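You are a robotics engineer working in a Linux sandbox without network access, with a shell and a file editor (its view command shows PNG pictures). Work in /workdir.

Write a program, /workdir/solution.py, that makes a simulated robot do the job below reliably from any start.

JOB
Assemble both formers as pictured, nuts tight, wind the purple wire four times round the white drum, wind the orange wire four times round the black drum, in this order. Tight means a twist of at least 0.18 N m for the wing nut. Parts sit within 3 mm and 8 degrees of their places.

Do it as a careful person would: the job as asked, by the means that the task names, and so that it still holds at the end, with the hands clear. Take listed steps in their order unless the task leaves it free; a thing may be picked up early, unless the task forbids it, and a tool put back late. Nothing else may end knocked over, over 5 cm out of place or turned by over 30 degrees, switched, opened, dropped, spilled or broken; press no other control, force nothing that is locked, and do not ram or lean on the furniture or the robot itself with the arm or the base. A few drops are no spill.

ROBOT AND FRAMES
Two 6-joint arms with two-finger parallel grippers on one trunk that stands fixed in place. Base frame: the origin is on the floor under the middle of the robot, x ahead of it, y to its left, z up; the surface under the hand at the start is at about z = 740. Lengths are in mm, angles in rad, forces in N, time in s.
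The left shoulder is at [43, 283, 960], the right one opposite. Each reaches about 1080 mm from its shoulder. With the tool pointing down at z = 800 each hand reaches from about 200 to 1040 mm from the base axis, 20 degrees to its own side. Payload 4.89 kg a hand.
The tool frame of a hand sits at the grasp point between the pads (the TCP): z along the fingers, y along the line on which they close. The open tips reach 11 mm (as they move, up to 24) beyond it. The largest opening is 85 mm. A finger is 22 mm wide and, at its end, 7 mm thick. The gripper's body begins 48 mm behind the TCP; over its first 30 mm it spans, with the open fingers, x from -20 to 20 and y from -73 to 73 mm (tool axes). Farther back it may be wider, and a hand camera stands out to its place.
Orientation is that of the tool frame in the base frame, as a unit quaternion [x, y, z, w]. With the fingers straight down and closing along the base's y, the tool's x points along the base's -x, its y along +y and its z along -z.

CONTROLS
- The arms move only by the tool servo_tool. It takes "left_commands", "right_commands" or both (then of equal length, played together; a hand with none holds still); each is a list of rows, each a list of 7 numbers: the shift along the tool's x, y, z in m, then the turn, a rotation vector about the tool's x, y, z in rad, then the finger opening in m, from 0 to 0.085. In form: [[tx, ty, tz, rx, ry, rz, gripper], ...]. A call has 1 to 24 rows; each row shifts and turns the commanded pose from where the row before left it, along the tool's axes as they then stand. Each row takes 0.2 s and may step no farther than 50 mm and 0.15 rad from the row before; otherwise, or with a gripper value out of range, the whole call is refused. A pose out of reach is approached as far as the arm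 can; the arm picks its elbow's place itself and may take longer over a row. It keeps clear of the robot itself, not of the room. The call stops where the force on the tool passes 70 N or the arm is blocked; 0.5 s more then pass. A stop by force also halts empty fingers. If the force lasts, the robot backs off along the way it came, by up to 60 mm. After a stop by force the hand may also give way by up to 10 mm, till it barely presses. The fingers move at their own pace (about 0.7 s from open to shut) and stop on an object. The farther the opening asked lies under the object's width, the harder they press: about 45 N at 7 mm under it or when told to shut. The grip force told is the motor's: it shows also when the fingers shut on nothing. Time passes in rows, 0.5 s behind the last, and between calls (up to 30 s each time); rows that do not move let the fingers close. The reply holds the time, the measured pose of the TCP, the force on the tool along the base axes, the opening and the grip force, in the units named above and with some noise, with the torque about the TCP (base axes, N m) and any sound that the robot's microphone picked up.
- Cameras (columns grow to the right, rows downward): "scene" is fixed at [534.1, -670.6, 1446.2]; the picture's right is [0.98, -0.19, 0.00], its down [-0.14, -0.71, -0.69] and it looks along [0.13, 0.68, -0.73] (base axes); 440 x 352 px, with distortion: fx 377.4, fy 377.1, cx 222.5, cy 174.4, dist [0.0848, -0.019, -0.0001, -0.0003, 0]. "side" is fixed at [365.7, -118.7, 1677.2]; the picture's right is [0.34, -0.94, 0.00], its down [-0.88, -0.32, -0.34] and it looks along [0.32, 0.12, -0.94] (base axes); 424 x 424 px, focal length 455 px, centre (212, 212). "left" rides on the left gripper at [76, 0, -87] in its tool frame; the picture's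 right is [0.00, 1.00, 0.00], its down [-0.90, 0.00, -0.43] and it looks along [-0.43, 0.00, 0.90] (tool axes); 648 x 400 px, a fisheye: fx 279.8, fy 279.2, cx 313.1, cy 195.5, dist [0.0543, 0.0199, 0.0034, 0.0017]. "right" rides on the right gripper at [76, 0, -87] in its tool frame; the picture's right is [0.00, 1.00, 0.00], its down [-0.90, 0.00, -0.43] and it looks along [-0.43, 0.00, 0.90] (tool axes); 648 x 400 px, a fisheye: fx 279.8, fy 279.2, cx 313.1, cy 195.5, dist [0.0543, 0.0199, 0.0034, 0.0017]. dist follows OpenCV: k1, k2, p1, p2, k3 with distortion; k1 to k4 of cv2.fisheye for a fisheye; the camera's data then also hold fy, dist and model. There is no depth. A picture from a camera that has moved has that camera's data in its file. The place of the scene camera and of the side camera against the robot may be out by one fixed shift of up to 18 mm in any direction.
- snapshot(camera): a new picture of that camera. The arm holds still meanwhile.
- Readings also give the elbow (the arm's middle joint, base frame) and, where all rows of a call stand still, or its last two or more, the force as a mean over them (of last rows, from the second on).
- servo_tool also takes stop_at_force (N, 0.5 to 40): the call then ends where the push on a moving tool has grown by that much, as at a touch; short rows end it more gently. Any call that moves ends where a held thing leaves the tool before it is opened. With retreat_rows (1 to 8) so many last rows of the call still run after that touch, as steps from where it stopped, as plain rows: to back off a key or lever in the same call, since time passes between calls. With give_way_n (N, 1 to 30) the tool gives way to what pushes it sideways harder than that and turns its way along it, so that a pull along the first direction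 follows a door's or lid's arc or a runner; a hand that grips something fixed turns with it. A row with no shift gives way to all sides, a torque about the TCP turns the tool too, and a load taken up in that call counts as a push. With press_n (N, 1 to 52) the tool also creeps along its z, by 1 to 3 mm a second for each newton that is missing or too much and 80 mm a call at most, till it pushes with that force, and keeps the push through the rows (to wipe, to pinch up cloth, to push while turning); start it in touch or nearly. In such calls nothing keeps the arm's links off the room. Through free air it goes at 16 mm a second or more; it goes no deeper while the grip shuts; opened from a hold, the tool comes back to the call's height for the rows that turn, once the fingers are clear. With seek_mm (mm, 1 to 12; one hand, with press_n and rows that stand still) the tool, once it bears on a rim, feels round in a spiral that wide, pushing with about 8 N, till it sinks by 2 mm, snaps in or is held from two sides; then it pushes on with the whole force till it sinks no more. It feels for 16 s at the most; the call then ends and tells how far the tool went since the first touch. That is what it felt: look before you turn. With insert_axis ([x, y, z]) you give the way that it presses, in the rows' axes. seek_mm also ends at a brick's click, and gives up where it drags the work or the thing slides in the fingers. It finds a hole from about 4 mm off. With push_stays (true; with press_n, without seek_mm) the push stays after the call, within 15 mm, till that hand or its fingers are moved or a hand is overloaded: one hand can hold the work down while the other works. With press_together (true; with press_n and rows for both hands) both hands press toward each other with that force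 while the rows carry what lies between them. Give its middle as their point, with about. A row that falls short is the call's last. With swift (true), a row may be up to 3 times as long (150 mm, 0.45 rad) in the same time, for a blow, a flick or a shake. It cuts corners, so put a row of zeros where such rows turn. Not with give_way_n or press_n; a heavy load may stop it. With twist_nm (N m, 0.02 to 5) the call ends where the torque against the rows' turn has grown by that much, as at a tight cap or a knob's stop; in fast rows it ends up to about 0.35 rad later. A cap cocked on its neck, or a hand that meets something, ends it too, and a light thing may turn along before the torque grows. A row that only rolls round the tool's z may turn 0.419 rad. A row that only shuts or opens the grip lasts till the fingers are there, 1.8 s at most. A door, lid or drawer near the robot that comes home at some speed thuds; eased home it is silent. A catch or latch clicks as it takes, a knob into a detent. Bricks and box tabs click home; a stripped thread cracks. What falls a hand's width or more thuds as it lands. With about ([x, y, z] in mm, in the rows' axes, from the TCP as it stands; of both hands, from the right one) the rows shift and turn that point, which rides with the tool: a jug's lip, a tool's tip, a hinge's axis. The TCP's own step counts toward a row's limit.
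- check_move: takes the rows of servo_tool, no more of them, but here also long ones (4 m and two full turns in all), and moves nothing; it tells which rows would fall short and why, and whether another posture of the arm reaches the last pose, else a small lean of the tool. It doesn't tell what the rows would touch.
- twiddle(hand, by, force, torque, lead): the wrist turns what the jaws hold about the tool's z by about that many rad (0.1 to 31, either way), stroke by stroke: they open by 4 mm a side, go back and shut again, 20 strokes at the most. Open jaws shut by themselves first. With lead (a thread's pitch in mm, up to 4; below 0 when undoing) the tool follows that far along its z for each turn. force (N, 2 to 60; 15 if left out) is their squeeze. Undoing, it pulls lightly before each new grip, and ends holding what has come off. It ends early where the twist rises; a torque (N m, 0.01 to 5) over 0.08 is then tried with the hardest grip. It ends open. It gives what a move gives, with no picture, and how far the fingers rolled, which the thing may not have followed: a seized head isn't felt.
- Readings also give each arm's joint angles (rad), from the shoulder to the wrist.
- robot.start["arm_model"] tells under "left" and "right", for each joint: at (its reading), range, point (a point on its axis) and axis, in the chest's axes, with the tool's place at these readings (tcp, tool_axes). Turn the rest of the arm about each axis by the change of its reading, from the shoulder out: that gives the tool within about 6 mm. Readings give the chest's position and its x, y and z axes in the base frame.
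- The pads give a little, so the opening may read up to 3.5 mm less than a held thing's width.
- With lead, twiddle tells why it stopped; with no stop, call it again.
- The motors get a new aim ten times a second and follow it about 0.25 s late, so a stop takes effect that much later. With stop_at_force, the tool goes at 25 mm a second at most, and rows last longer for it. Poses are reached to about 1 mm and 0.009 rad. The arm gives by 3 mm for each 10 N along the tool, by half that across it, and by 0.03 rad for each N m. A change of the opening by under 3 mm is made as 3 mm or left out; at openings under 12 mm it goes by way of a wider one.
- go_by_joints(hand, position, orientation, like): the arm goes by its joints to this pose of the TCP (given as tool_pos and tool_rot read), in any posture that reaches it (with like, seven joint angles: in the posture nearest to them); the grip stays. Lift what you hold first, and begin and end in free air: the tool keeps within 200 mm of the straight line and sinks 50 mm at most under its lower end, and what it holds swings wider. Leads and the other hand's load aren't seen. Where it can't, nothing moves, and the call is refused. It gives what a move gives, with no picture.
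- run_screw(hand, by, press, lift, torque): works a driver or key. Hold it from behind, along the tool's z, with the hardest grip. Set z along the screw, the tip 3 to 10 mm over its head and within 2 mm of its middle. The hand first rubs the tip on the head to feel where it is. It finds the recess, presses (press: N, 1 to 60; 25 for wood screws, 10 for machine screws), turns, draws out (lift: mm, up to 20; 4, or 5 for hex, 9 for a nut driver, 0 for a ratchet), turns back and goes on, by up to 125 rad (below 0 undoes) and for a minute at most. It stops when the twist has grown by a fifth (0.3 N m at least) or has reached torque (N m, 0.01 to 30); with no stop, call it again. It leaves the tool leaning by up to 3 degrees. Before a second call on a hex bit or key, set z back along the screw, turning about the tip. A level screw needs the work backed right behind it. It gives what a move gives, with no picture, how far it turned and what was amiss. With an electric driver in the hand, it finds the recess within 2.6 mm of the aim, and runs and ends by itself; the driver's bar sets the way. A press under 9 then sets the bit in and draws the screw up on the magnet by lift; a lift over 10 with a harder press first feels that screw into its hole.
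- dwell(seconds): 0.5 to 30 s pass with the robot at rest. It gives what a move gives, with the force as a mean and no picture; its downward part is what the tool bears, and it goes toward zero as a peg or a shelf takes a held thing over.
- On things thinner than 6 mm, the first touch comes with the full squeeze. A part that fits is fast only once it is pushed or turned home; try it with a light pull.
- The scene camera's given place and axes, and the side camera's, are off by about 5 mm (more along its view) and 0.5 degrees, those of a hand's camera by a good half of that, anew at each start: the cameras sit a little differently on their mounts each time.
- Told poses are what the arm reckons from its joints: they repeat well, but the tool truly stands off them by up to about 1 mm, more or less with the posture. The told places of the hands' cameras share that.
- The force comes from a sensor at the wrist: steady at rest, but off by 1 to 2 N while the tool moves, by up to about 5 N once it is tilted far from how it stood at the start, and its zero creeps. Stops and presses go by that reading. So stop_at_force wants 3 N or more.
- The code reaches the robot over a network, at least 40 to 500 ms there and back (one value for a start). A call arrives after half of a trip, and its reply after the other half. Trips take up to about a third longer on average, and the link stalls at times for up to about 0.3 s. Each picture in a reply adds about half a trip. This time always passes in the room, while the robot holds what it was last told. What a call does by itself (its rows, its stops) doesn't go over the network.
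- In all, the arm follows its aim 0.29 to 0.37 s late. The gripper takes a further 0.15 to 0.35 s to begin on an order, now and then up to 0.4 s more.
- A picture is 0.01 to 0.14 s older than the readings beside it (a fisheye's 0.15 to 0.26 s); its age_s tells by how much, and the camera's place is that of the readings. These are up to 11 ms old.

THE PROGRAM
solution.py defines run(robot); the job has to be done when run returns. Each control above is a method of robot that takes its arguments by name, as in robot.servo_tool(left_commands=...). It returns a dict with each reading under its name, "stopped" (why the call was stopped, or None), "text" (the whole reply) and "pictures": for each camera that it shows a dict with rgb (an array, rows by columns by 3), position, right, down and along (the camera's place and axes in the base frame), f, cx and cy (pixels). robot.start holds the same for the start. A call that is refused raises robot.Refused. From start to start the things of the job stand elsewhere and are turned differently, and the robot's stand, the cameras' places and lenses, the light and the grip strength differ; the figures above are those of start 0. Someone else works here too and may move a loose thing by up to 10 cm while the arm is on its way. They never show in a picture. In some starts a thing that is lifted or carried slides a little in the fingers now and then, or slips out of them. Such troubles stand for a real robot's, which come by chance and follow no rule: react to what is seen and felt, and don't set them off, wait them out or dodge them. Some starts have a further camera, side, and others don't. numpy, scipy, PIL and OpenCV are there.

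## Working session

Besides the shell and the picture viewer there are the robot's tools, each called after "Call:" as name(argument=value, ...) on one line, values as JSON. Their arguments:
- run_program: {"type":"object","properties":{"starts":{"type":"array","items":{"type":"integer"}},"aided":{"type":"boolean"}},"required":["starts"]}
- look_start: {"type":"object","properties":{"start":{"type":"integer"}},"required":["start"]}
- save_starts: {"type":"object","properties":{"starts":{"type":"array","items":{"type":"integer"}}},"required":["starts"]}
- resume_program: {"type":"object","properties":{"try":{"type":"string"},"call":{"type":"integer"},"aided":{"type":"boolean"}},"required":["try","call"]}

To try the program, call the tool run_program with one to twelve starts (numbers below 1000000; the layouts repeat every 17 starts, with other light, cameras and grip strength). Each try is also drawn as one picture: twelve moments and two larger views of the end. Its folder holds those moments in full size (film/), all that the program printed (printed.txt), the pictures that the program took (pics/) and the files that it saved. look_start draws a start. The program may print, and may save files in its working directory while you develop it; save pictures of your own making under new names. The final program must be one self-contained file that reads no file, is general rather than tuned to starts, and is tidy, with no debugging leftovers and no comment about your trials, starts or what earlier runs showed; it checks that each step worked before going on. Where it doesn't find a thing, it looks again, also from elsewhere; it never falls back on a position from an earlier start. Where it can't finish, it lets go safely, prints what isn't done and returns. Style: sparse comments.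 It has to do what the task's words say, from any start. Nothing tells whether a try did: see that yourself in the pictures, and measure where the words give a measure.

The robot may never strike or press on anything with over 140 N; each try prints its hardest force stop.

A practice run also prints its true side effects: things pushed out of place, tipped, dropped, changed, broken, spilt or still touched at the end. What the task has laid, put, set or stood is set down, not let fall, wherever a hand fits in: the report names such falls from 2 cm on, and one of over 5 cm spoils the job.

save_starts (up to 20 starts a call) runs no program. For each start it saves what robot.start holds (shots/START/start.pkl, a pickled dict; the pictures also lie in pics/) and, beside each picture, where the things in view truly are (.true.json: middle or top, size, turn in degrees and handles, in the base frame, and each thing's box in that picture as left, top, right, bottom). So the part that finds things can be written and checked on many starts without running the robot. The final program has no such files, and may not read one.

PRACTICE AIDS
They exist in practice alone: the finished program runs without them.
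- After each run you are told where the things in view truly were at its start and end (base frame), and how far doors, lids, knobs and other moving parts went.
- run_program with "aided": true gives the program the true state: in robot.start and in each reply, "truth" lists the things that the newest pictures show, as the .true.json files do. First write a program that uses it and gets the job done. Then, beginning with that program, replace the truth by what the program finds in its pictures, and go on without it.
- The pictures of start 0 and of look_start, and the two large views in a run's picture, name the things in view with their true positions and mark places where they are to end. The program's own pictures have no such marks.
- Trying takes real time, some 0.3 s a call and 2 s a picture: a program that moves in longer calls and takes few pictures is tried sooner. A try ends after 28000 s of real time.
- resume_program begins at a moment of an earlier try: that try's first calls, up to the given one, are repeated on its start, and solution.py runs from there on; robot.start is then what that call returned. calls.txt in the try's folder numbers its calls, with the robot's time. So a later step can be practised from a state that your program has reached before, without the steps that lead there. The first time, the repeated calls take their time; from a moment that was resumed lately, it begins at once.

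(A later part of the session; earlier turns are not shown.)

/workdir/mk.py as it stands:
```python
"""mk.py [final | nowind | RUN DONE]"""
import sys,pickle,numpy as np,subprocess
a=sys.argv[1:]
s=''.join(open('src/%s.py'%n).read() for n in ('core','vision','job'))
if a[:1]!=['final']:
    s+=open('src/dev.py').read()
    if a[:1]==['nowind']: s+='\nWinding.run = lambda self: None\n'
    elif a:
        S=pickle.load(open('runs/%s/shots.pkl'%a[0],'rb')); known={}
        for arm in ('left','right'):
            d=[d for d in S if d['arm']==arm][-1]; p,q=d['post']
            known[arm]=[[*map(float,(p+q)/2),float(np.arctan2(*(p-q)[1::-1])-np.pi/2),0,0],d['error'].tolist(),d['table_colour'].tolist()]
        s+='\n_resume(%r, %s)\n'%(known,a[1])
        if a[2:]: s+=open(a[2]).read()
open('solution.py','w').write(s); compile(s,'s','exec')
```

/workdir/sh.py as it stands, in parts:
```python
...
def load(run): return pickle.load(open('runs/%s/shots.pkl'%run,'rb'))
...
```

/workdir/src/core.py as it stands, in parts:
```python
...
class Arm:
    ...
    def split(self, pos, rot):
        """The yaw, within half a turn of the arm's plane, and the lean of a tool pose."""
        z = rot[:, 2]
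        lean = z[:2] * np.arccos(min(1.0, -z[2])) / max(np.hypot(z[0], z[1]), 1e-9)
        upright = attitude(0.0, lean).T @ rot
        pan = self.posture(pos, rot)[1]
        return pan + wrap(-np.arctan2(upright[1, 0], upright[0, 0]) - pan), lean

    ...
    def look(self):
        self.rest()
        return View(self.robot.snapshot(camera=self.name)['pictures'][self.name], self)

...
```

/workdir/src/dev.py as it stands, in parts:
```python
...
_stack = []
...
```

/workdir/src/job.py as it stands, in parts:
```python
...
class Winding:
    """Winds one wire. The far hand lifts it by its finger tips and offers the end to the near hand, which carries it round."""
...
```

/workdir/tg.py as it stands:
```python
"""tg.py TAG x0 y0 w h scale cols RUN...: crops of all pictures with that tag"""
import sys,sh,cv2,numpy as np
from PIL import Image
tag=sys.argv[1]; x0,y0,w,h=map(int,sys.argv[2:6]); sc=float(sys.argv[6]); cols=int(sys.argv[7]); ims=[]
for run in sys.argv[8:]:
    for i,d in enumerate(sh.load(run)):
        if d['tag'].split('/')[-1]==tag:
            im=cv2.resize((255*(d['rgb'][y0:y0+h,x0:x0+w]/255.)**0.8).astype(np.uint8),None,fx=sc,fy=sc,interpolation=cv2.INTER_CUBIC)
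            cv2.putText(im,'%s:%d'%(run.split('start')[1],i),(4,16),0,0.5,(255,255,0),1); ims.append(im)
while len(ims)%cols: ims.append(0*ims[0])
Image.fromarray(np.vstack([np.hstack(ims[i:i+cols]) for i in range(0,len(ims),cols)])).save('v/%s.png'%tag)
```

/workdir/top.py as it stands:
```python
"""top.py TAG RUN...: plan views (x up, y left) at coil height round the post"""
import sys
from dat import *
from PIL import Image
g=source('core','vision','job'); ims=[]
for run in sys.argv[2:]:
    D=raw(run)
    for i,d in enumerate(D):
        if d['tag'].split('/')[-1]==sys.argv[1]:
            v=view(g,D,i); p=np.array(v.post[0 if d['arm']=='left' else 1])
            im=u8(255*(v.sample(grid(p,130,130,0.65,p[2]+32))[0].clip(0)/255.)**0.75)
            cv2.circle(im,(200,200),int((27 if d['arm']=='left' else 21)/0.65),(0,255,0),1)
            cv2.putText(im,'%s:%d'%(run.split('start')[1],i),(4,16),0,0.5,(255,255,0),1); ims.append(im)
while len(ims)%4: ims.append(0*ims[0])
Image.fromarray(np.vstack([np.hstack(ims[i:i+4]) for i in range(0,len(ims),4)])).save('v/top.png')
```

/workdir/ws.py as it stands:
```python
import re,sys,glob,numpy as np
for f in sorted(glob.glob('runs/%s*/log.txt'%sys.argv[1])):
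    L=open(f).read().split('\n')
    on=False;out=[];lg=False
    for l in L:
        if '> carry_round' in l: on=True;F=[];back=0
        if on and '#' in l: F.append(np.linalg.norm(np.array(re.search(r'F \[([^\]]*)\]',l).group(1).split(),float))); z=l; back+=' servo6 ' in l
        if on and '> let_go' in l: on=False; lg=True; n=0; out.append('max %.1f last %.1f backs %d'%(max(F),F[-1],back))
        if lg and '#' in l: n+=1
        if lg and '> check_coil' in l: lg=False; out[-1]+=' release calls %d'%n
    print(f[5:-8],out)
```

View /workdir/v/check_lead.png

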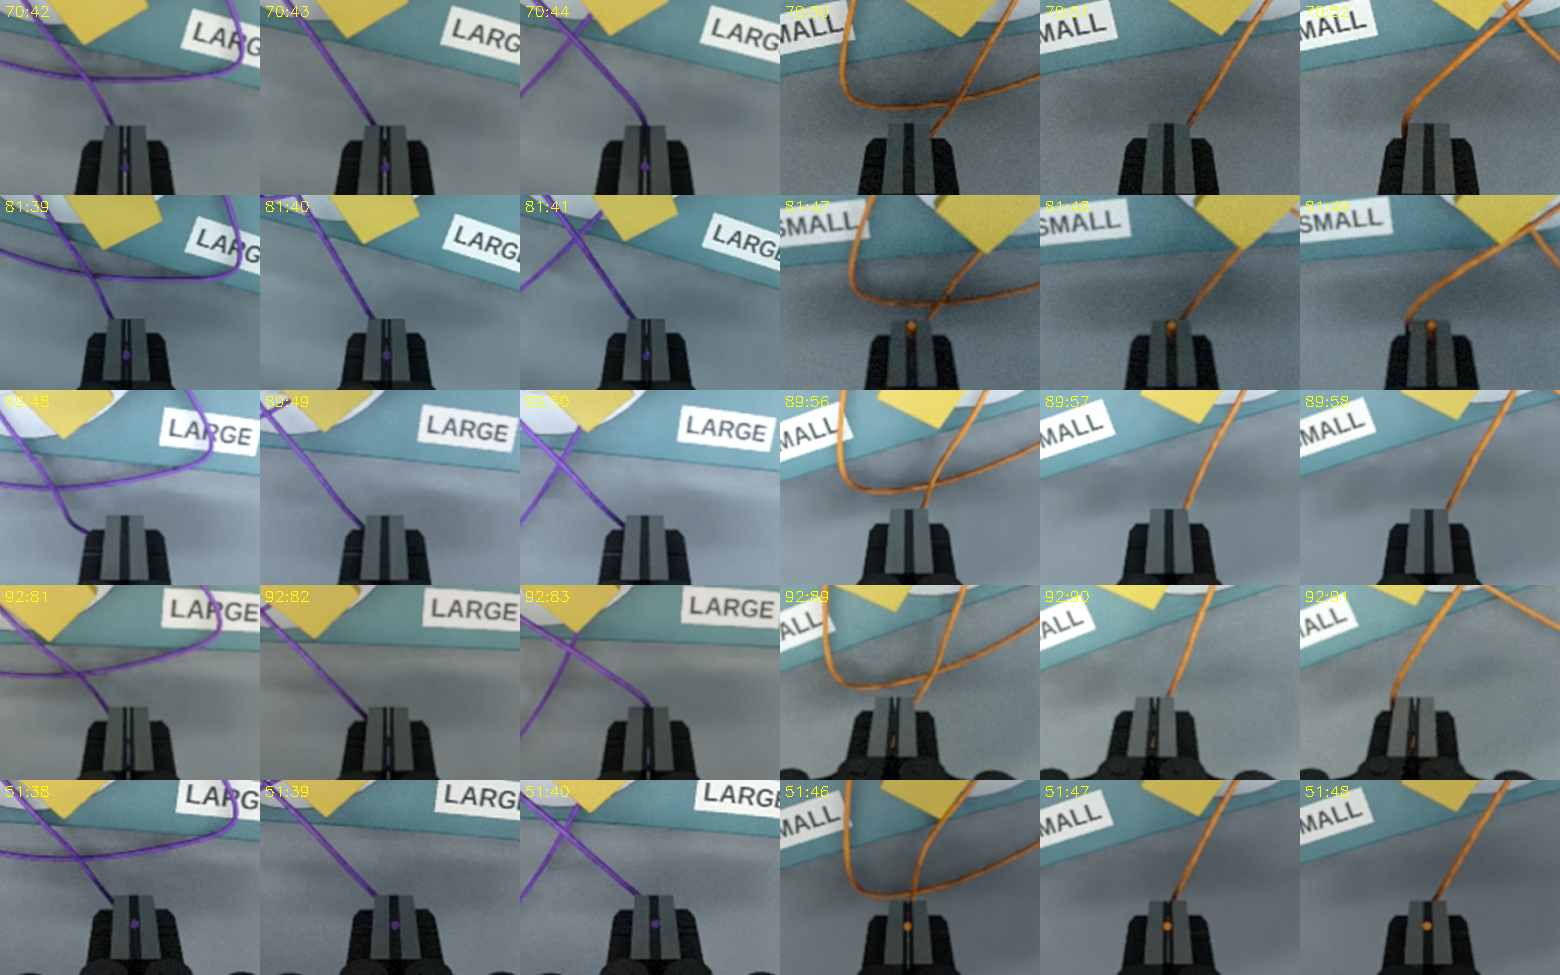

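```bash
cd /workdir && python - <<'E'
import re,glob,numpy as np
for f in ('044_start70','044_start81','044_start92'):
    on=False;w=False
    for l in open('runs/%s/log.txt'%f):
        if '> carry_round' in l: w=True
        if w and '> let_go' in l: on=True; print(f)
        if on and '> check_coil' in l: on=w=False
        if on and '#' in l: print('  ',re.sub(' +',' ',l.strip())[:120].replace("{'stop_at_force': 4.0}",'').split('stopped')[0])
E
python - <<'E'
import pickle,glob
s=pickle.load(open(sorted(glob.glob('/workdir/shots/*/start.pkl'))[0],'rb'))
m=s['arm_model']['left']
print([ (j['range']) for j in (m['joints'] if isinstance(m,dict) and 'joints' in m else m)] if not isinstance(m,dict) or 'joints' in m else m)
E
grep -h "finger_force" runs/044_start70/calls.txt | head -2; head -c 600 runs/044_start70/calls.txt; cat x4.py
```

```text
044_start70
   880.5 #418 l servo1 -> [878.4 102. 792.1] gap 0.0 F [-5.3 -0.7 2.3] tz 0.09
   882.5 #419 l servo1 -> [878.1 101.8 792.3] gap 14.3 F [-2.8 -0.6 0.7] tz 0.03
   883.5 #420 l servo1 -> [878.2 101.9 792.2] gap 14.0 F [-2.9 -0.6 0.5] tz 0.03
   886.5 #421 l servo24  -> [879.2 102.5 834.5] gap 14.0 F [-1.2 -0.3 -0.7] tz 0.02 
   887.7 #422 l servo2 -> [879. 102.3 791.9] gap 14.0 F [-0.7 -0.6 0.8] tz 0.01
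   889.3 #423 l servo1 -> [878.5 102.1 792. ] gap 40.5 F [-2.3 -0.9 0.5] tz 0.05
   891.0 #424 l servo1 -> [879.1 102.8 791.5] gap 14.3 F [ 0.3 -0.2 0.3] tz -0.01
   894.5 #425 l servo24  -> [877.7 101.7 847.7] gap 14.3 F [-0.7 -0.2 -0.7] tz 0.00 
   895.7 #426 l servo2 -> [879.1 102.3 791. ] gap 14.3 F [0.7 0.1 0.9] tz -0.01
   897.5 #427 l servo1 -> [878.5 101.4 791.1] gap 59.9 F [-2.5 -1. 0.2] tz 0.07
   899.3 #428 l servo1 -> [879. 101.7 790.6] gap 14.0 F [-0.4 0.5 -0.3] tz -0.02
   905.0 #429 l servo24  -> [879.5 101.8 908.7] gap 14.0 F [ 0.2 0.4 -0.2] tz -0.03
   906.3 #430 l servo2  -> [879.4 101.7 918.4] gap 14.0 F [ 0.5 -0.1 -0.3] tz -0.04
044_start70
   1085.0 #528 r servo1 -> [ 882.3 -104.9 790.4] gap 0.0 F [-2.1 1.3 1.2] tz -0.01
   1086.5 #529 r servo1 -> [ 882.2 -105.6 790.7] gap 14.9 F [ 0.1 -0.3 0.4] tz 0.02
   1087.5 #530 r servo1 -> [ 882.2 -105.6 790.7] gap 14.9 F [-0.3 -0.5 0.6] tz 0.01
   1091.0 #531 r servo24  -> [ 882.6 -105.1 847.4] gap 14.3 F [-1.4 0.8 -0.5] tz -0.01 
   1092.2 #532 r servo2 -> [ 882.7 -106.2 791.3] gap 14.9 F [ 0.1 -0.5 0.8] tz 0.03
   1098.1 #533 r servo1 -> [ 882.7 -106.2 791.2] gap 41.6 F [ 0.1 -0.4 0.4] tz 0.03
   1104.0 #534 r servo1 -> [ 882.7 -106.2 791.2] gap 12.4 F [-0.2 -0.6 0.2] tz 0.02
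   1107.5 #535 r servo24  -> [ 882.9 -105.5 848.3] gap 12.4 F [-0.8 0.3 -0.3] tz -0.01 
   1108.8 #536 r servo2 -> [ 882.9 -105.9 791. ] gap 12.4 F [ 0.1 -0.5 0.3] tz 0.03
   1111.3 #537 r servo1 -> [ 882.9 -105.9 791.1] gap 61.6 F [ 0. -0.5 0.3] tz 0.03
   1117.1 #538 r servo1 -> [ 882.8 -105.8 791.1] gap 12.7 F [ 0.2 -0.3 0.4] tz 0.02
   1121.2 #539 r servo24  -> [ 882.1 -105.4 861.1] gap 12.4 F [-2.2 1.4 -1.5] tz -0.01 
   1122.5 #540 r servo2 -> [ 883.8 -106.1 791.2] gap 12.4 F [-0.4 -0.7 0.3] tz 0.01
   1124.5 #541 r servo1 -> [ 883. -105.3 791.3] gap 80.7 F [-2. 1.6 0.3] tz -0.03
   1126.8 #542 r servo1 -> [ 883.8 -106.2 791.4] gap 14.3 F [ 0.3 -0.3 0.4] tz 0.02
   1132.5 #543 r servo24  -> [ 882.3 -104.3 908.7] gap 14.3 F [-0.1 -0.5 -0.1] tz 0.00
   1133.8 #544 r servo2  -> [ 882.3 -104.6 918.5] gap 14.3 F [ 0. -0.6 -0.3] tz 0.00
044_start81
   813.9 #382 l servo1 -> [778.8 154.7 793.3] gap 0.0 F [-7.1 -0.6 3. ] tz 0.05
   816.5 #383 l servo1 -> [778.7 154.3 793.1] gap 14.0 F [-0.4 -0.4 0.3] tz 0.02
   817.5 #384 l servo1 -> [778.7 154.3 793.2] gap 14.0 F [-0.2 -0.2 0.4] tz 0.02
   823.2 #385 l servo24  -> [779. 156.7 909.7] gap 14.0 F [-0.2 -0.1 -0.2] tz 0.01
   824.5 #386 l servo2  -> [778.8 157. 919.5] gap 14.0 F [ 0.1 -0.5 0. ] tz -0.01
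044_start81
   1038.7 #487 r servo1 -> [785.8 -53.8 791.9] gap 0.0 F [-1.3 0.8 0.1] tz 0.01
   1040.2 #488 r servo1 -> [786.6 -53.5 792.1] gap 14.8 F [-0.8 0.8 0.1] tz -0.02
   1041.3 #489 r servo1 -> [786.6 -53.6 792.1] gap 14.8 F [-0.5 0.8 -0.2] tz -0.01
   1044.7 #490 r servo24  -> [786. -54.2 845.8] gap 14.8 F [-0.6 0.8 -0.2] tz -0.01 
   1046.0 #491 r servo2 -> [787.6 -53.8 792.3] gap 14.8 F [ 0. -0.1 0.2] tz 0.00
   1051.9 #492 r servo1 -> [787.6 -53.8 792. ] gap 42.8 F [-0.1 -0.1 0.1] tz -0.01
   1057.8 #493 r servo1 -> [787.6 -53.8 792. ] gap 14.4 F [-0.1 -0.1 0.2] tz 0.00
   1061.2 #494 r servo24  -> [786.9 -53.7 845.2] gap 13.6 F [-1.3 1.1 -0.6] tz -0.04 
   1062.5 #495 r servo2 -> [787.9 -54.8 793.1] gap 14.0 F [-0.8 0.5 0.1] tz 0.02
   1064.2 #496 r servo1 -> [786.5 -54.5 793. ] gap 61.6 F [-2.1 2.4 0. ] tz -0.03
   1070.0 #497 r servo1 -> [788. -55.2 792.2] gap 13.6 F [0.1 0.2 0.6] tz -0.01
   1074.8 #498 r servo24  -> [786. -53.8 877.5] gap 13.6 F [-0.3 0.8 -0.6] tz -0.03 
   1076.3 #499 r servo3 -> [787.4 -54.6 791.9] gap 13.6 F [0.2 0.5 0. ] tz 0.01
   1078.2 #500 r servo1 -> [787.4 -54.6 792.1] gap 80.0 F [0.1 0.2 0.2] tz 0.01
   1080.2 #501 r servo1 -> [787.4 -54.6 792.1] gap 14.4 F [0.7 0.3 0.5] tz 0.01
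   1085.8 #502 r servo24  -> [786.3 -53. 909.3] gap 14.4 F [ 0.1 0.5 -0.5] tz -0.02
   1087.1 #503 r servo2  -> [786.1 -52.8 919.4] gap 14.4 F [ 0.3 0.3 -1.1] tz -0.02
044_start92
   1131.7 #585 l servo1 -> [828.1 -48. 791.9] gap 0.3 F [-6.2 -0.1 2. ] tz 0.09
   1133.5 #586 l servo1 -> [827.9 -47.9 791.5] gap 14.9 F [-2.3 -0.1 0.2] tz 0.03
   1134.4 #587 l servo1 -> [828.1 -47.8 791.5] gap 14.9 F [-2.3 -0.3 0.2] tz 0.03
   1137.6 #588 l servo24  -> [829.1 -47.2 843. ] gap 14.3 F [-1.9 -0.3 -1.1] tz 0.02 
   1138.7 #589 l servo2 -> [829.3 -47.5 792. ] gap 14.3 F [-0.6 0.4 -0.1] tz 0.00
   1140.0 #590 l servo1 -> [829. -48.2 792.1] gap 41.3 F [-2.1 -0.5 0.8] tz 0.04
   1141.3 #591 l servo1 -> [829.8 -47.7 792.1] gap 14.0 F [-0.1 0.3 0.2] tz 0.02
   1144.8 #592 l servo24  -> [828.3 -48.2 851.9] gap 14.0 F [-1.5 0.4 -1.1] tz 0.03 
   1146.1 #593 l servo2 -> [829.2 -48. 791.3] gap 14.3 F [ 0. 0.8 -0.4] tz -0.01
   1147.8 #594 l servo1 -> [828.4 -48.8 791. ] gap 60.8 F [-2.3 -0.3 0.3] tz 0.06
   1149.3 #595 l servo1 -> [829.1 -48.2 791.6] gap 14.0 F [-0.3 0.4 -0.3] tz 0.00
   1154.8 #596 l servo24  -> [828.9 -49.2 909.6] gap 14.0 F [ 0. 0.5 -0.5] tz -0.02
   1155.9 #597 l servo2  -> [828.8 -49. 918.6] gap 14.0 F [ 0.2 0.4 -0.8] tz -0.03
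044_start92
   1317.4 #695 r servo1 -> [ 832.5 -254.6 791.6] gap 0.3 F [-1.7 2. 0.5] tz -0.03
   1319.3 #696 r servo1 -> [ 832.7 -255. 791.9] gap 13.5 F [-0.4 1.1 0.9] tz -0.01
   1320.2 #697 r servo1 -> [ 832.7 -255. 791.8] gap 13.5 F [-0.4 0.9 0.5] tz -0.02
   1323.6 #698 r servo24  -> [ 832.4 -255.3 847.9] gap 13.2 F [ 0.2 1.9 -0.5] tz 0.01 
   1324.7 #699 r servo2 -> [ 833.8 -255.1 791.1] gap 13.5 F [0.4 0.8 0.5] tz 0.03
   1330.4 #700 r servo1 -> [ 833.8 -255.2 790.7] gap 42.9 F [0.5 0.5 0.3] tz 0.02
   1336.1 #701 r servo1 -> [ 833.7 -255.1 790.7] gap 14.0 F [0.2 0.4 0. ] tz 0.02
   1339.6 #702 r servo24  -> [ 833.4 -254.9 850.1] gap 14.0 F [-0.9 1.8 -0.2] tz 0.00 
   1340.7 #703 r servo2 -> [ 833.6 -255.3 791.2] gap 14.0 F [0.1 0.7 0.1] tz 0.02
   1343.1 #704 r servo1 -> [ 833.6 -255.3 791.2] gap 63.2 F [0.2 0.6 0.1] tz 0.02
   1348.8 #705 r servo1 -> [ 833.5 -255.1 791.1] gap 12.7 F [ 0.1 0.4 -0.1] tz 0.03
   1352.4 #706 r servo24  -> [ 833.5 -255.6 855.2] gap 12.7 F [-0.3 1.2 0. ] tz 0.00 
   1353.5 #707 r servo2 -> [ 833.4 -254.7 790.8] gap 12.7 F [0.2 0.9 0.6] tz 0.02
   1355.4 #708 r servo1 -> [ 832.7 -253.8 791. ] gap 82.1 F [-1.8 3.1 0.5] tz -0.05
   1357.1 #709 r servo1 -> [ 833.4 -254.7 791.2] gap 14.0 F [0.3 1.2 0.1] tz 0.01
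   1362.6 #710 r servo24  -> [ 833.1 -255.1 908.7] gap 14.0 F [ 0.6 0.8 -0.9] tz 0.01
   1363.7 #711 r servo2  -> [ 833.3 -255.2 918.3] gap 14.0 F [ 0.5 0.8 -0.2] tz 0.00
{'at': [0.1213, 0.10908, 0.0, 1.56591, 1.67552, 1.57045, 0.12095], 'range': [[-2.96706, 2.96706], [-1.65806, 1.95477], [0.0, 0.0], [0.03491, 2.86234], [-1.15192, 4.76475], [-2.96706, 2.96706], [-3.05433, 3.05433]], 'point': [[60.0, 420.0, 0.0], [43.3, 283.0, 0.0], [43.3, 283.0, 0.0], [105.1, 407.5, 422.5], [492.1, 360.3, 381.7], [476.7, 234.2, 381.7], [576.0, 222.1, 281.7]], 'axis': [[0.0, 0.0, -1.0], [0.1209, 0.9927, 0.0], [0.0, 0.0, 0.0], [0.1209, 0.9927, 0.0], [-0.1209, -0.9927, 0.0], [0.9927, -0.1209, 0.0005], [-0.0004, 0.0004, 1.0]], 'slides': [False, False, False, False, False, False, False], 'tcp': [576.1, 222.0, 139.7], 'tool_axes': [[-1.0, 0.0003, -0.0004], [0.0003, 1.0, -0.0004], [0.0004, -0.0004, -1.0]]}
1 2.4 s servo_tool
2 5.4 s servo_tool
3 6.6 s dwell
4 6.8 s snapshot
5 10.7 s servo_tool
6 12.0 s dwell
7 12.2 s snapshot
8 14.2 s servo_tool
9 15.5 s dwell
10 15.7 s snapshot
11 17.7 s servo_tool
12 18.9 s dwell
13 19.1 s snapshot
14 24.0 s servo_tool
15 25.2 s dwell
16 25.5 s snapshot
17 28.7 s servo_tool
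18 29.9 s dwell
19 30.1 s snapshot
20 34.1 s servo_tool
21 35.3 s dwell
22 35.5 s snapshot
23 38.7 s servo_tool
24 39.9 s dwell
25 40.2 s snapshot
26 45.0 s servo_tool
27 48.2 s servo_tool
28 49.3 s servo_tool
29 50.5 s dwell
30 50.7 s snapshot
31 53.6 s servo_tool
32 55.0 s dwell
33 55.3 s_lg = Winding.let_go


def _seen_go(self):
    _stack.append('end'); self.winder.look(); _stack.pop()
    _lg(self)
    _stack.append('end'); self.winder.look(); _stack.pop()


Winding.let_go = _seen_go
```

```bash
cd /workdir && for r in 70 92 81; do grep -n -A3 "> run()" runs/044_start$r/log.txt | grep -m2 -o "^.*> run()" ; awk '/#[0-9]+ /{match($0,/#[0-9]+/); last=substr($0,RSTART+1,RLENGTH-1)} /picture/{last=last+1} /> run\(\)|> carry_round/{print $0, last}' runs/044_start$r/log.txt; done
cat > x5.py <<'E'
_adv = Winding.advance


def _adv_seen(self, by, rows):
    r = _adv(self, by, rows)
    self._k = getattr(self, '_k', 0) + 1
    if 2.0 < self.turn < 3.6 and self._k % 2 == 0:
        _stack.append('turn'); self.winder.look(); _stack.pop()
        print('              turn %.2f' % self.turn, file=_log)
    return r


Winding.advance = _adv_seen
E
python mk.py 044_start70 6 x5.py
```

```text
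717: 713.2 > run()
848: 916.2 > run()
 713.2 > run() 328
 774.7   > carry_round() 359
 916.2 > run() 436
 976.1   > carry_round() 467
1010: 982.7 > run()
1140:1164.6 > run()
 982.7 > run() 496
1036.0   > carry_round() 526
1164.6 > run() 603
1219.1   > carry_round() 634
632: 644.9 > run()
755: 834.2 > run()
 644.9 > run() 292
 707.0   > carry_round() 323
 834.2 > run() 392
 893.1   > carry_round() 423
```

Call:
resume_program(try="044_start70", call=328)

```text
start 70: the program ran to its end; ended at 1167 s after 260 calls; force stops 0; side effects: none; picture: runs/045_start70/film.png
truly, at the start (base frame, mm): white drum middle [690.0, 75.0, 762.0], turned 57.0 degrees; keeper star middle [903.0, 125.0, 744.0], turned 157.0 degrees; black drum middle [952.0, 337.0, 762.0], turned 32.0 degrees; keeper star middle [959.0, -231.0, 744.0], turned 80.0 degrees; wing nut middle [722.0, -61.0, 750.0], turned 60.0 degrees; wing nut middle [651.0, -62.0, 750.0], turned 25.0 degrees; purple wire middle [759.0, 335.0, 741.0]; orange wire middle [762.0, -283.0, 741.0]
truly, at the end (base frame, mm): white drum middle [803.0, 134.0, 776.0], turned 90.0 degrees; keeper star middle [803.0, 134.0, 803.0], turned -180.0 degrees; black drum middle [803.0, -85.0, 776.0], turned 0.0 degrees; keeper star middle [803.0, -85.0, 803.0], turned 90.0 degrees; wing nut middle [803.0, 135.0, 818.0], turned -140.0 degrees; wing nut middle [803.0, -85.0, 818.0], turned 71.0 degrees; purple wire middle [815.0, 198.0, 757.0]; orange wire middle [823.0, -155.0, 756.0]
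ended at 1167 s
```

```bash
cd /workdir; python ws.py 045; python tg.py turn 215 130 200 170 1.3 6 045_start70; python top.py top 045_start70; grep " turn " runs/045_start70/log.txt | tr -s ' \n' ' '
```

```text
045_start70 ['max 11.9 last 7.9 backs 0 release calls 5', 'max 18.9 last 1.3 backs 1 release calls 5']
 turn 2.08 turn 2.21 turn 2.33 turn 2.46 turn 2.58 turn 2.71 turn 2.83 turn 2.96 turn 3.08 turn 3.21 turn 3.33 turn 3.46 turn 3.58 turn 2.08 turn 2.21 turn 2.33 turn 2.46 turn 2.58 turn 2.52 turn 2.64 turn 2.77 turn 2.89 turn 3.02 turn 3.14 turn 3.27 turn 3.39 turn 3.52 
```

View /workdir/v/turn.png

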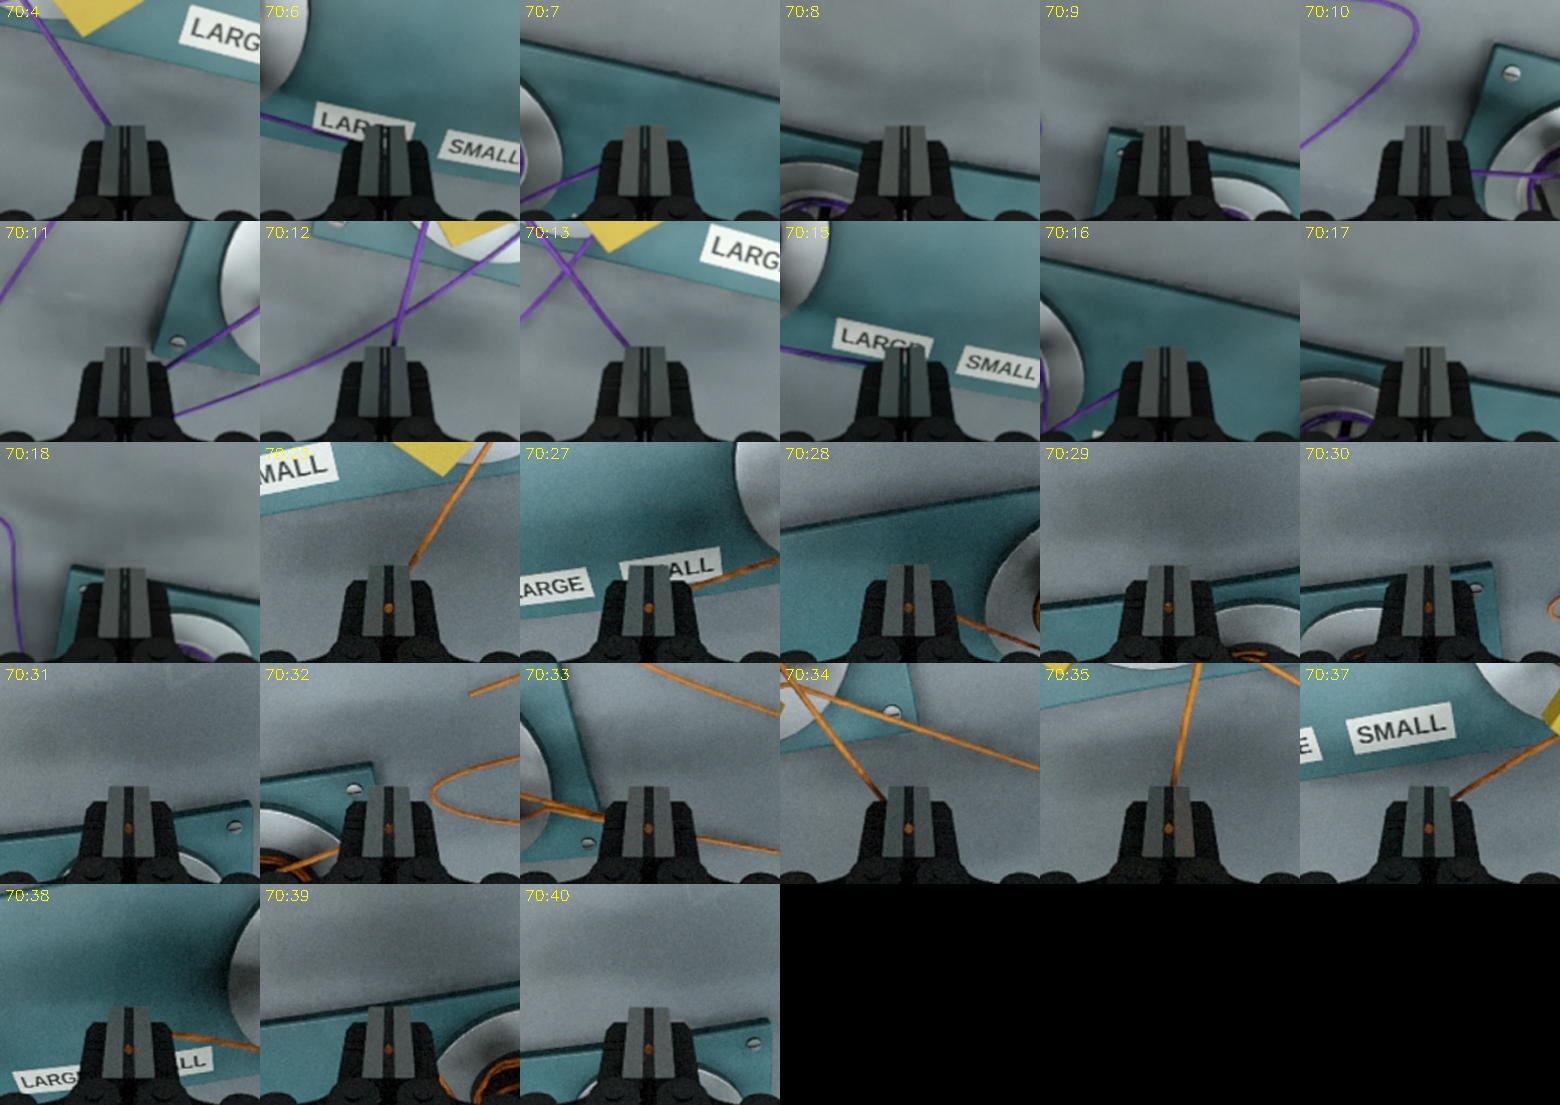

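```bash
cd /workdir && grep -n "! \|> mount\|< on_post\|> search\|< scan\|> set_down\|< take" runs/044_start92/log.txt | grep -v "! fetch\|! put_on" | cut -c1-250
```

```text
57:  68.9   < scan = [white drum[ 919.26 -220.82  739.31    0.26], black drum[ 838.37 -133.42  739.31    0.49], star[868.85  -6.23 739.31   0.71], star[ 889.36 -333.91  739.31    1.44], nut[ 676.46 -211.6   739.31    2.68], nut[ 643.35 -153.96  739.3
58:  68.9 > mount(white drum, large)
70:  85.3         < scan = [white drum[ 919.23 -220.88  739.31    0.26], black drum[ 838.21 -133.25  739.31    0.49], star[ 889.61 -333.66  739.31    1.44]]
78:  96.8     < take = G(right [ 919.23 -220.88  782.31] yaw 0.26 lean [0. 0.] open 72 direct True)
109: 114.1   < on_post = [751.76 -15.43 753.84  -0.     0.     0.  ]
110: 114.1 > mount(black drum, small)
122: 118.3         < scan = [black drum[ 837.9  -133.33  739.31    0.5 ]]
128: 126.3     ! take: Trouble('the fingers met something on their way to the black drum')
145: 135.5         < scan = [black drum[ 863.69 -179.14  739.31    0.51], star[868.06  -6.   739.31   0.71]]
154: 141.0         < scan = [black drum[ 863.58 -179.47  739.31    0.5 ]]
161: 150.6     < take = G(right [ 863.58 -179.47  783.31] yaw 0.50 lean [0. 0.] open 60 direct True)
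193: 166.8   < on_post = [ 752.37 -235.73  751.08   -0.      0.      0.  ]
194: 166.8 > mount(star, large)
207: 174.8         < scan = [star[869.21  -6.23 739.31   0.71]]
214: 185.2     < take = G(left [868.46  -5.36 761.85] yaw -0.86 lean [ 0.04 -0.04] open 68 direct False)
215: 185.2     > set_down(left)
236: 197.7         < scan = [star[ 752.39 -126.58  747.31    1.05], nut[ 643.71 -154.    739.31    2.61], nut[ 676.85 -212.13  739.31    2.67]]
243: 207.7     < take = G(left [ 752.39 -126.58  769.61] yaw -0.52 lean [0. 0.] open 68 direct True)
273: 221.2   < on_post = [751.79 -15.63 798.44  -0.     0.     0.  ]
274: 221.2 > mount(star, small)
287: 230.2         < scan = [star[ 889.34 -334.17  739.31    1.44]]
294: 241.2     < take = G(right [ 889.34 -334.17  761.61] yaw -0.13 lean [0. 0.] open 68 direct True)
301: 243.9       ! carry: Trouble('what the right hand held slipped out')
302: 243.9     ! over_post: Trouble('what the right hand held slipped out')
314: 249.7   < on_post = [ 751.96 -234.93  797.07   -0.01    0.      0.  ]
315: 249.7 > mount(nut, large)
318: 249.7       > search()
351: 288.3         < scan = [nut[ 643.51 -153.73  739.31    2.61], nut[ 676.64 -211.55  739.31    2.68]]
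361: 300.7         < scan = [nut[ 677.32 -212.22  739.31    2.67], nut[ 644.02 -153.91  739.31    2.62]]
368: 310.6     < take = G(left [ 644.02 -153.91  766.31] yaw -0.52 lean [0. 0.] open 32 direct True)
404: 345.8       ! regrip: Trouble('the nut was not found on the stud')
408: 347.8     ! screw: Trouble('the nut was not found on the stud')
435: 358.8         < scan = [nut[ 677.19 -211.99  739.31    2.68]]
442: 368.1     < take = G(left [ 667.74 -207.27  766.94] yaw -0.46 lean [ 0.4 -0.2] open 32 direct False)
443: 368.1     > set_down(left)
464: 381.5         < scan = [nut[ 751.89 -126.15  747.31   -0.02]]
471: 390.8     < take = G(left [ 751.89 -126.15  774.31] yaw -0.02 lean [0. 0.] open 32 direct True)
508: 422.3       ! regrip: Trouble('the nut was not found on the stud')
512: 424.3     ! screw: Trouble('the nut was not found on the stud')
530: 432.3       > search()
563: 471.7         < scan = [toppled nut[806.38  60.51 740.39   0.02], toppled nut[804.13 100.94 740.25   5.47]]
573: 506.8         < scan = []
580: 516.2     < take = G(right [798.09 100.9  771.05] yaw 2.31 lean [0. 0.] open 40 direct False)
581: 516.2     > set_down(left)
603: 539.0         < scan = []
610: 548.2     < take = G(left [806.25  56.35 770.93] yaw -3.05 lean [-0.15 -0.01] open 40 direct False)
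611: 548.2     > set_down(left)
616: 549.8       ! carry: Trouble('what the left hand held slipped out')
617: 549.8     ! set_down: Trouble('what the left hand held slipped out')
625: 553.1       > search()
658: 593.1         < scan = [nut[ 611.29 -129.77  739.31    0.72], toppled nut[896.43  51.15 741.43   0.03]]
669: 634.6         < scan = []
676: 644.8     < take = G(left [893.09  55.59 772.23] yaw -3.14 lean [0. 0.] open 40 direct False)
677: 644.8     > set_down(left)
699: 664.2         < scan = [nut[ 736.7  -112.27  747.31    2.79], nut[ 611.24 -129.8   739.31    0.71]]
706: 673.5     < take = G(left [ 736.7  -112.27  774.31] yaw -0.35 lean [0. 0.] open 25 direct True)
847: 819.8   < on_post = [753.12 -15.6  807.09   0.37   0.     0.  ]
848: 819.8 > mount(nut, small)
862: 828.2         < scan = [nut[ 610.76 -129.76  739.31    0.72]]
869: 837.7     < take = G(right [ 610.76 -129.76  766.31] yaw 0.72 lean [0. 0.] open 32 direct True)
1009: 982.7   < on_post = [ 751.6  -235.27  808.28    1.01    0.      0.  ]
```

```bash
cd /workdir && (sed -n 296,314p runs/044_start92/log.txt; echo; sed -n 368,422p runs/044_start92/log.txt; echo; sed -n 474,510p runs/044_start92/log.txt; echo; sed -n 709,735p runs/044_start92/log.txt) | tr -s ' ' | cut -c1-190 | sed 's/stopped in row \([0-9]*\).*/STOP\1/'
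```

```text
 241.2 > best_stand([[ 752.66 -235.71 798.75]], [0. 1.57 3.14 4.71], 68, 0.00)
 241.2 < best_stand = [[ 752.66 -235.71 798.75], 1.57]
 241.2 > over_post(small, 1.57)
 241.2 > carry([ 751.89 -234.94 851.25], 0.01, [0. 0.])
 243.9 #134 r servo10 -> [ 752.4 -235.1 857.3] gap 38.3 F [ 0. 0. -0.2] tz 0.00 STOP10
 243.9 ! carry: Trouble('what the right hand held slipped out')
 243.9 ! over_post: Trouble('what the right hand held slipped out')
 243.9 ! put_on: Trouble('what the right hand held slipped out')
 243.9 > recover(small)
 244.9 #135 r dwell -> [ 752.4 -235. 857.3] gap 42.4 F [ 0.2 -0.5 0.2] tz -0.01 
 246.0 #136 r dwell -> [ 752.4 -235. 857.3] gap 42.4 F [ 0.1 -0.3 0.5] tz 0.00 
 247.1 #137 r servo2 -> [ 752. -234.9 889.7] gap 42.4 F [ 0.4 -0.1 0. ] tz -0.01 
 247.1 > on_post(right, star, small)
 248.7 #138 r servo1 -> [ 752.2 -235. 889.3] gap 85.3 F [-0.1 0.2 0.3] tz -0.01 
 249.7 #139 r dwell -> [ 752.2 -235. 889.3] gap 85.3 F [-0.2 0.1 0.1] tz 0.00 
 249.7 picture 29
 fit star from [ 752.06 -235.09 797.86 0. 0. 0. ] by [-0.1 0.17 -0.79 -0.01 0. 0. ] share 0.91
 fit star from [ 752.06 -235.09 806.86 0. 0. 0. ] by [-0.13 0.23 -9.6 -0.01 0.01 -0.01] share 0.91
 249.7 < on_post = [ 751.96 -234.93 797.07 -0.01 0. 0. ]

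 310.6 < take = G(left [ 644.02 -153.91 766.31] yaw -0.52 lean [0. 0.] open 32 direct True)
 310.6 > put_on(large)
 310.6 > best_stand([[752.65 -15.71 807.75]], arr(24,)6.248625634382176e-05, 32, 1.57)
 310.6 < best_stand = [[752.65 -15.71 807.75], 4.19]
 310.6 > over_post(large, 4.19)
 310.6 > carry([752.54 -15.13 856.15], 1.05, [0. 0.])
 314.4 #178 l servo15 -> [752.9 -15.4 862.3] gap 18.1 F [-0.4 0.3 -0.3] tz -0.01 
 315.3 #179 l servo1 -> [753. -15.4 855.5] gap 18.1 F [ 0.1 0.5 -0.5] tz -0.01 
 315.3 > look_in_hand()
 316.4 #180 l dwell -> [753. -15.4 855.8] gap 18.1 F [ 0.2 0.5 -0.7] tz -0.01 
 316.4 picture 41
 fit nut from [747.13 -61.02 829.41 2.97 0. 0. ] by [ 0.83 -1.45 0. -0.09 0. 0. ] share 0.20
 fit nut from [714.13 -28.02 829.41 1.57 0. 0. ] by [-0.47 -0.54 0. 0.1 0. 0. ] share 0.16
 fit nut from [719.13 -56.02 829.41 0. 0. 0. ] by [ 1.19 -0.71 0. 0.05 0. 0. ] share 0.22
 fit nut from [759.13 -6.02 829.41 1.33 0. 0. ] by [-1.98 0.5 0. 0.07 0. 0. ] share 0.20
 fit nut from [753.13 -16.02 829.41 -2.09 0. -0. ] by [-0.1 3.77 -3.1 -0.09 -0.16 0.07] share 0.62
 fit nut from [747.97 -62.47 829.41 -3.4 0. -0. ] by [-0.71 0.02 1.15 -0.11 -0.02 -0.05] share 0.23
 316.4 < look_in_hand = view
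 318.0 #182 l servo2 -> [749. -14.1 858.9] gap 18.1 F [ 0.2 0.2 -0.9] tz -0.03 
 318.9 #183 l servo1 -> [749.7 -14.9 859.3] gap 18.1 F [-0.1 0.2 -0.9] tz -0.02 
 318.9 < over_post = [752.65 -15.64 739.75]
 318.9 > slide_on(814.75)
 320.5 #184 l servo5 {'stop_at_force': 5.0} -> [749.8 -15.1 848.1] gap 18.1 F [ 0.2 -0.1 0.2] tz -0.01 STOP5
 330.6 #185 l servo3 {'press_n': 10, 'seek_mm': 3} -> [747.3 -22.8 835.7] gap 18.1 F [ 0.9 -0.4 0.6] tz -0.02 STOP3
 331.7 #186 l servo2 {'stop_at_force': 5.0} -> [747.3 -22.9 839.8] gap 18.1 F [ 0.5 -0.4 -1.6] tz -0.03 
 331.7 < slide_on = True
 331.7 > screw(left, [752.65 -15.64 739.75], 75.00)
 331.7 > start_thread(left)
 337.2 #187 l servo24 {'about': [np.float64(-2.7742959798430746), 0, 0]} -> [752.8 -0.8 839.2] gap 18.1 F [-2. 44.9 6.7] tz 0.07 
 338.4 #188 l servo2 {'stop_at_force': 6.0} -> [753. -0.8 839.3] gap 18.1 F [ 0.7 4.6 -0.6] tz 0.01 STOP2
 338.4 < start_thread = [[750.05 -11.85 839.5 ], True]
 338.4 > regrip(left, [750.05 -11.85 839.5 ], 814.13, 1.14)
 341.5 #189 l servo9 -> [753.1 -2. 839.3] gap 50.0 F [-0.3 0.2 -0.3] tz -0.01 
 342.6 #190 l servo2 -> [749.7 -11.8 842.1] gap 50.0 F [-0.1 0.3 -0.6] tz -0.01 
 344.1 #191 l servo1 -> [751. -12.6 842.5] gap 13.2 F [ 4.5 -2.8 -1.3] tz -0.01 
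 345.8 #192 l servo1 -> [750.9 -12. 842.4] gap 50.5 F [ 0.3 0.4 -0.4] tz -0.02 
 345.8 ! regrip: Trouble('the nut was not found on the stud')
 345.8 > let_go(50.00)
 346.7 #193 l servo1 -> [750.9 -12. 842.4] gap 50.5 F [ 0.1 0.3 -0.2] tz -0.02 
 347.8 #194 l servo2 -> [749.6 -11.2 889.2] gap 50.5 F [-0.1 -0.1 -1.1] tz -0.04 
 347.8 ! screw: Trouble('the nut was not found on the stud')
 347.8 ! put_on: Trouble('the nut was not found on the stud')
 347.8 > recover(large)
 348.9 #195 l dwell -> [749.5 -11.2 888.9] gap 50.5 F [-0.4 0. -0.9] tz -0.04 
 350.0 #196 l dwell -> [749.5 -11.2 889. ] gap 50.5 F [-0.1 0.1 -1. ] tz -0.05 
 350.0 > on_post(left, nut, large)
 350.9 #197 l servo1 -> [752.8 -16.3 889.1] gap 50.5 F [ 0.2 0.2 -0.5] tz -0.02 
 351.9 #198 l dwell -> [752.9 -16.4 889.4] gap 50.5 F [ 0.4 0.4 -0.3] tz -0.02 
 351.9 picture 42
 fit nut from [752.65 -15.71 807.75 2.76 0. 0. ] by [-0.04 -0.99 -0.47 -0.01 0. 0. ] share 0.22
 fit nut from [752.65 -15.71 814.75 1.19 0. 0. ] by [ 0.23 0.85 3.48 -0.04 0. 0. ] share 0.19
 354.6 #200 l servo9 -> [753.1 -15.6 889.5] gap 50.5 F [ 0. -0.1 -0.5] tz -0.02 
 355.7 #201 l dwell -> [752.9 -15.8 889.5] gap 50.5 F [ 0.2 -0.2 -0.5] tz -0.03 
 355.7 picture 43
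 fit nut from [752.65 -15.71 807.75 2.83 0. 0. ] by [0.29 0.13 0.86 0.08 0. 0. ] share 0.23

 390.8 < best_stand = [[752.65 -15.71 807.75], 1.05]
 390.8 > over_post(large, 1.05)
 390.8 > carry([751.95 -15.42 856.75], 1.05, [-0.01 0. ])
 393.7 #221 l servo11 -> [751.9 -15.4 862.3] gap 18.1 F [ 0.2 0.1 -0.6] tz -0.03 
 394.6 #222 l servo1 -> [752. -15.1 856.1] gap 18.1 F [ 0.6 0.1 -1. ] tz 0.00 
 394.6 > look_in_hand()
 395.7 #223 l dwell -> [752. -15.1 856.1] gap 18.1 F [ 0.5 -0.1 -0.9] tz -0.01 
 395.7 picture 46
 fit nut from [747.76 -61.38 829.11 2.97 0. 0. ] by [ 0.33 -1.17 0. -0.15 0. 0. ] share 0.19
 fit nut from [713.76 -28.38 829.11 1.61 0. 0. ] by [-0.26 -0.36 0. 0.05 0. 0. ] share 0.20
 fit nut from [756.76 -4.38 829.11 1.43 0. 0. ] by [ 0.05 0.16 0. -0.02 0. 0. ] share 0.33
 fit nut from [718.76 -56.38 829.11 0.07 0. 0. ] by [ 1.67 -0.65 0. 0.09 0. 0. ] share 0.20
 fit nut from [752.76 -15.38 829.11 1.05 -0. -0. ] by [-0.23 3.89 -2.81 -0.07 0.13 -0.06] share 0.61
 fit nut from [756.81 -4.22 829.11 1.41 -0. -0. ] by [-1.97 2.34 2.11 -0.03 0.2 -0.27] share 0.41
 395.7 < look_in_hand = view
 397.2 #225 l servo2 -> [749.6 -15.9 860.7] gap 18.1 F [ 0.3 0. -1.3] tz -0.04 
 398.1 #226 l servo1 -> [749.9 -15.6 858.6] gap 18.1 F [ 0.8 -0.3 -1.7] tz -0.04 
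 399.0 #227 l servo1 -> [749.4 -16. 859.4] gap 18.1 F [ 0.8 0. -1.2] tz -0.03 
 399.0 < over_post = [752.72 -15.76 739.75]
 399.0 > slide_on(814.75)
 400.8 #228 l servo5 {'stop_at_force': 5.0} -> [750.1 -16.1 849. ] gap 18.1 F [ 0.4 -0.5 0. ] tz -0.03 STOP5
 406.9 #229 l servo3 {'press_n': 10, 'seek_mm': 3} -> [747.6 -17.4 842.9] gap 16.7 F [1.3 0.1 0.9] tz -0.03 STOP3
 408.4 #230 l servo1 {'stop_at_force': 5.0} -> [747.7 -17.4 842.9] gap 16.7 F [0.9 0.2 0.4] tz -0.03 STOP1
 408.4 < slide_on = True
 408.4 > screw(left, [752.72 -15.76 739.75], 75.00)
 408.4 > start_thread(left)
 413.9 #231 l servo24 {'about': [np.float64(-3.3648386912281616), 0, 0]} -> [754.6 -9. 844.1] gap 16.7 F [7.6 6. 7.6] tz 0.03 
 415.1 #232 l servo2 {'stop_at_force': 6.0} -> [754.5 -9.3 844.6] gap 16.7 F [ 0.9 -0.2 0.3] tz -0.02 STOP2
 415.1 < start_thread = [[751.15 -13.2 843.5 ], True]
 415.1 > regrip(left, [751.15 -13.2 843.5 ], 814.13, 1.11)
 418.2 #233 l servo9 -> [754.5 -9.2 844.4] gap 50.0 F [ 0.2 0.4 -0.5] tz -0.01 
 419.3 #234 l servo2 -> [750.5 -13.2 843.4] gap 50.0 F [ 0.7 0.1 -0.6] tz -0.03 
 420.8 #235 l servo1 -> [750.9 -13.5 843.6] gap 12.4 F [ 2.2 -0.8 -1. ] tz -0.02 
 422.3 #236 l servo1 -> [750.9 -13.5 843.6] gap 50.8 F [ 0.4 -0.2 -0.9] tz -0.02 
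 422.3 ! regrip: Trouble('the nut was not found on the stud')
 422.3 > let_go(50.00)
 423.2 #237 l servo1 -> [750.9 -13.5 843.6] gap 50.5 F [ 0.5 -0.1 -0.7] tz -0.02 

 673.5 < best_stand = [[752.65 -15.71 807.75], 4.19]
 673.5 > over_post(large, 4.19)
 673.5 > carry([753.38 -15.74 856.85], 1.04, [0. 0.])
 676.9 #352 l servo13 -> [753.9 -15.5 862.3] gap 18.1 F [ 0.2 0.5 -0.7] tz -0.02 
 677.9 #353 l servo1 -> [753.4 -15.6 857. ] gap 18.1 F [ 0.7 0.5 -0.6] tz -0.01 
 677.9 > look_in_hand()
 679.0 #354 l dwell -> [753.5 -15.5 856.8] gap 18.1 F [ 0.5 0.6 -0.7] tz 0.00 
 679.0 picture 73
 fit nut from [747.73 -61.35 829.71 2.93 0. 0. ] by [ 0.16 -1.44 0. -0.03 0. 0. ] share 0.23
 fit nut from [713.73 -29.35 829.71 1.61 0. 0. ] by [-0.06 -0.18 0. 0.04 0. 0. ] share 0.17
 fit nut from [718.73 -55.35 829.71 3.07 0. 0. ] by [-1.35 -0.46 0. -0.02 0. 0. ] share 0.16
 fit nut from [758.73 -6.35 829.71 1.36 0. 0. ] by [-1.18 0.66 0. 0.05 0. 0. ] share 0.20
 fit nut from [752.73 -15.35 829.71 -2.09 -0. 0. ] by [ 1.5 -0.89 0.26 0.07 0.12 0.04] share 0.57
 fit nut from [747.9 -62.8 829.71 -3.38 -0. 0. ] by [-0.45 -0.52 2.7 -0.06 -0.05 0.01] share 0.25
 679.0 < look_in_hand = view
 680.8 #356 l servo2 -> [754.9 -15.2 856.6] gap 18.1 F [ 0.5 0.5 -0.6] tz 0.01 
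 680.8 < over_post = [752.59 -15.64 739.75]
 680.8 > slide_on(814.75)
 682.3 #357 l servo5 {'stop_at_force': 5.0} -> [755.4 -15.5 848.1] gap 18.1 F [ 0.1 0.7 -1.1] tz -0.02 STOP5
 688.8 #358 l servo3 {'press_n': 10, 'seek_mm': 3} -> [755.5 -15. 841.3] gap 18.9 F [-0.1 1.8 0.8] tz 0.01 STOP3
 689.9 #359 l servo1 {'stop_at_force': 5.0} -> [755.5 -15. 841.3] gap 18.9 F [ 0.2 1.1 -0.1] tz 0.01 STOP1
 689.9 < slide_on = True
 689.9 > screw(left, [752.59 -15.64 739.75], 75.00)
 689.9 > start_thread(left)
 695.4 #360 l servo24 {'about': [np.float64(0.4222851728125595), 0, 0]} -> [749.6 -16.9 840.3] gap 17.3 F [-16.5 -0.3 5.4] tz 0.03 
 696.6 #361 l servo2 {'stop_at_force': 6.0} -> [749.6 -16.8 840.4] gap 17.3 F [ 0.6 -0.6 -0.6] tz -0.03 STOP2
 696.6 < start_thread = [[752.55 -15.95 840.8 ], True]
```

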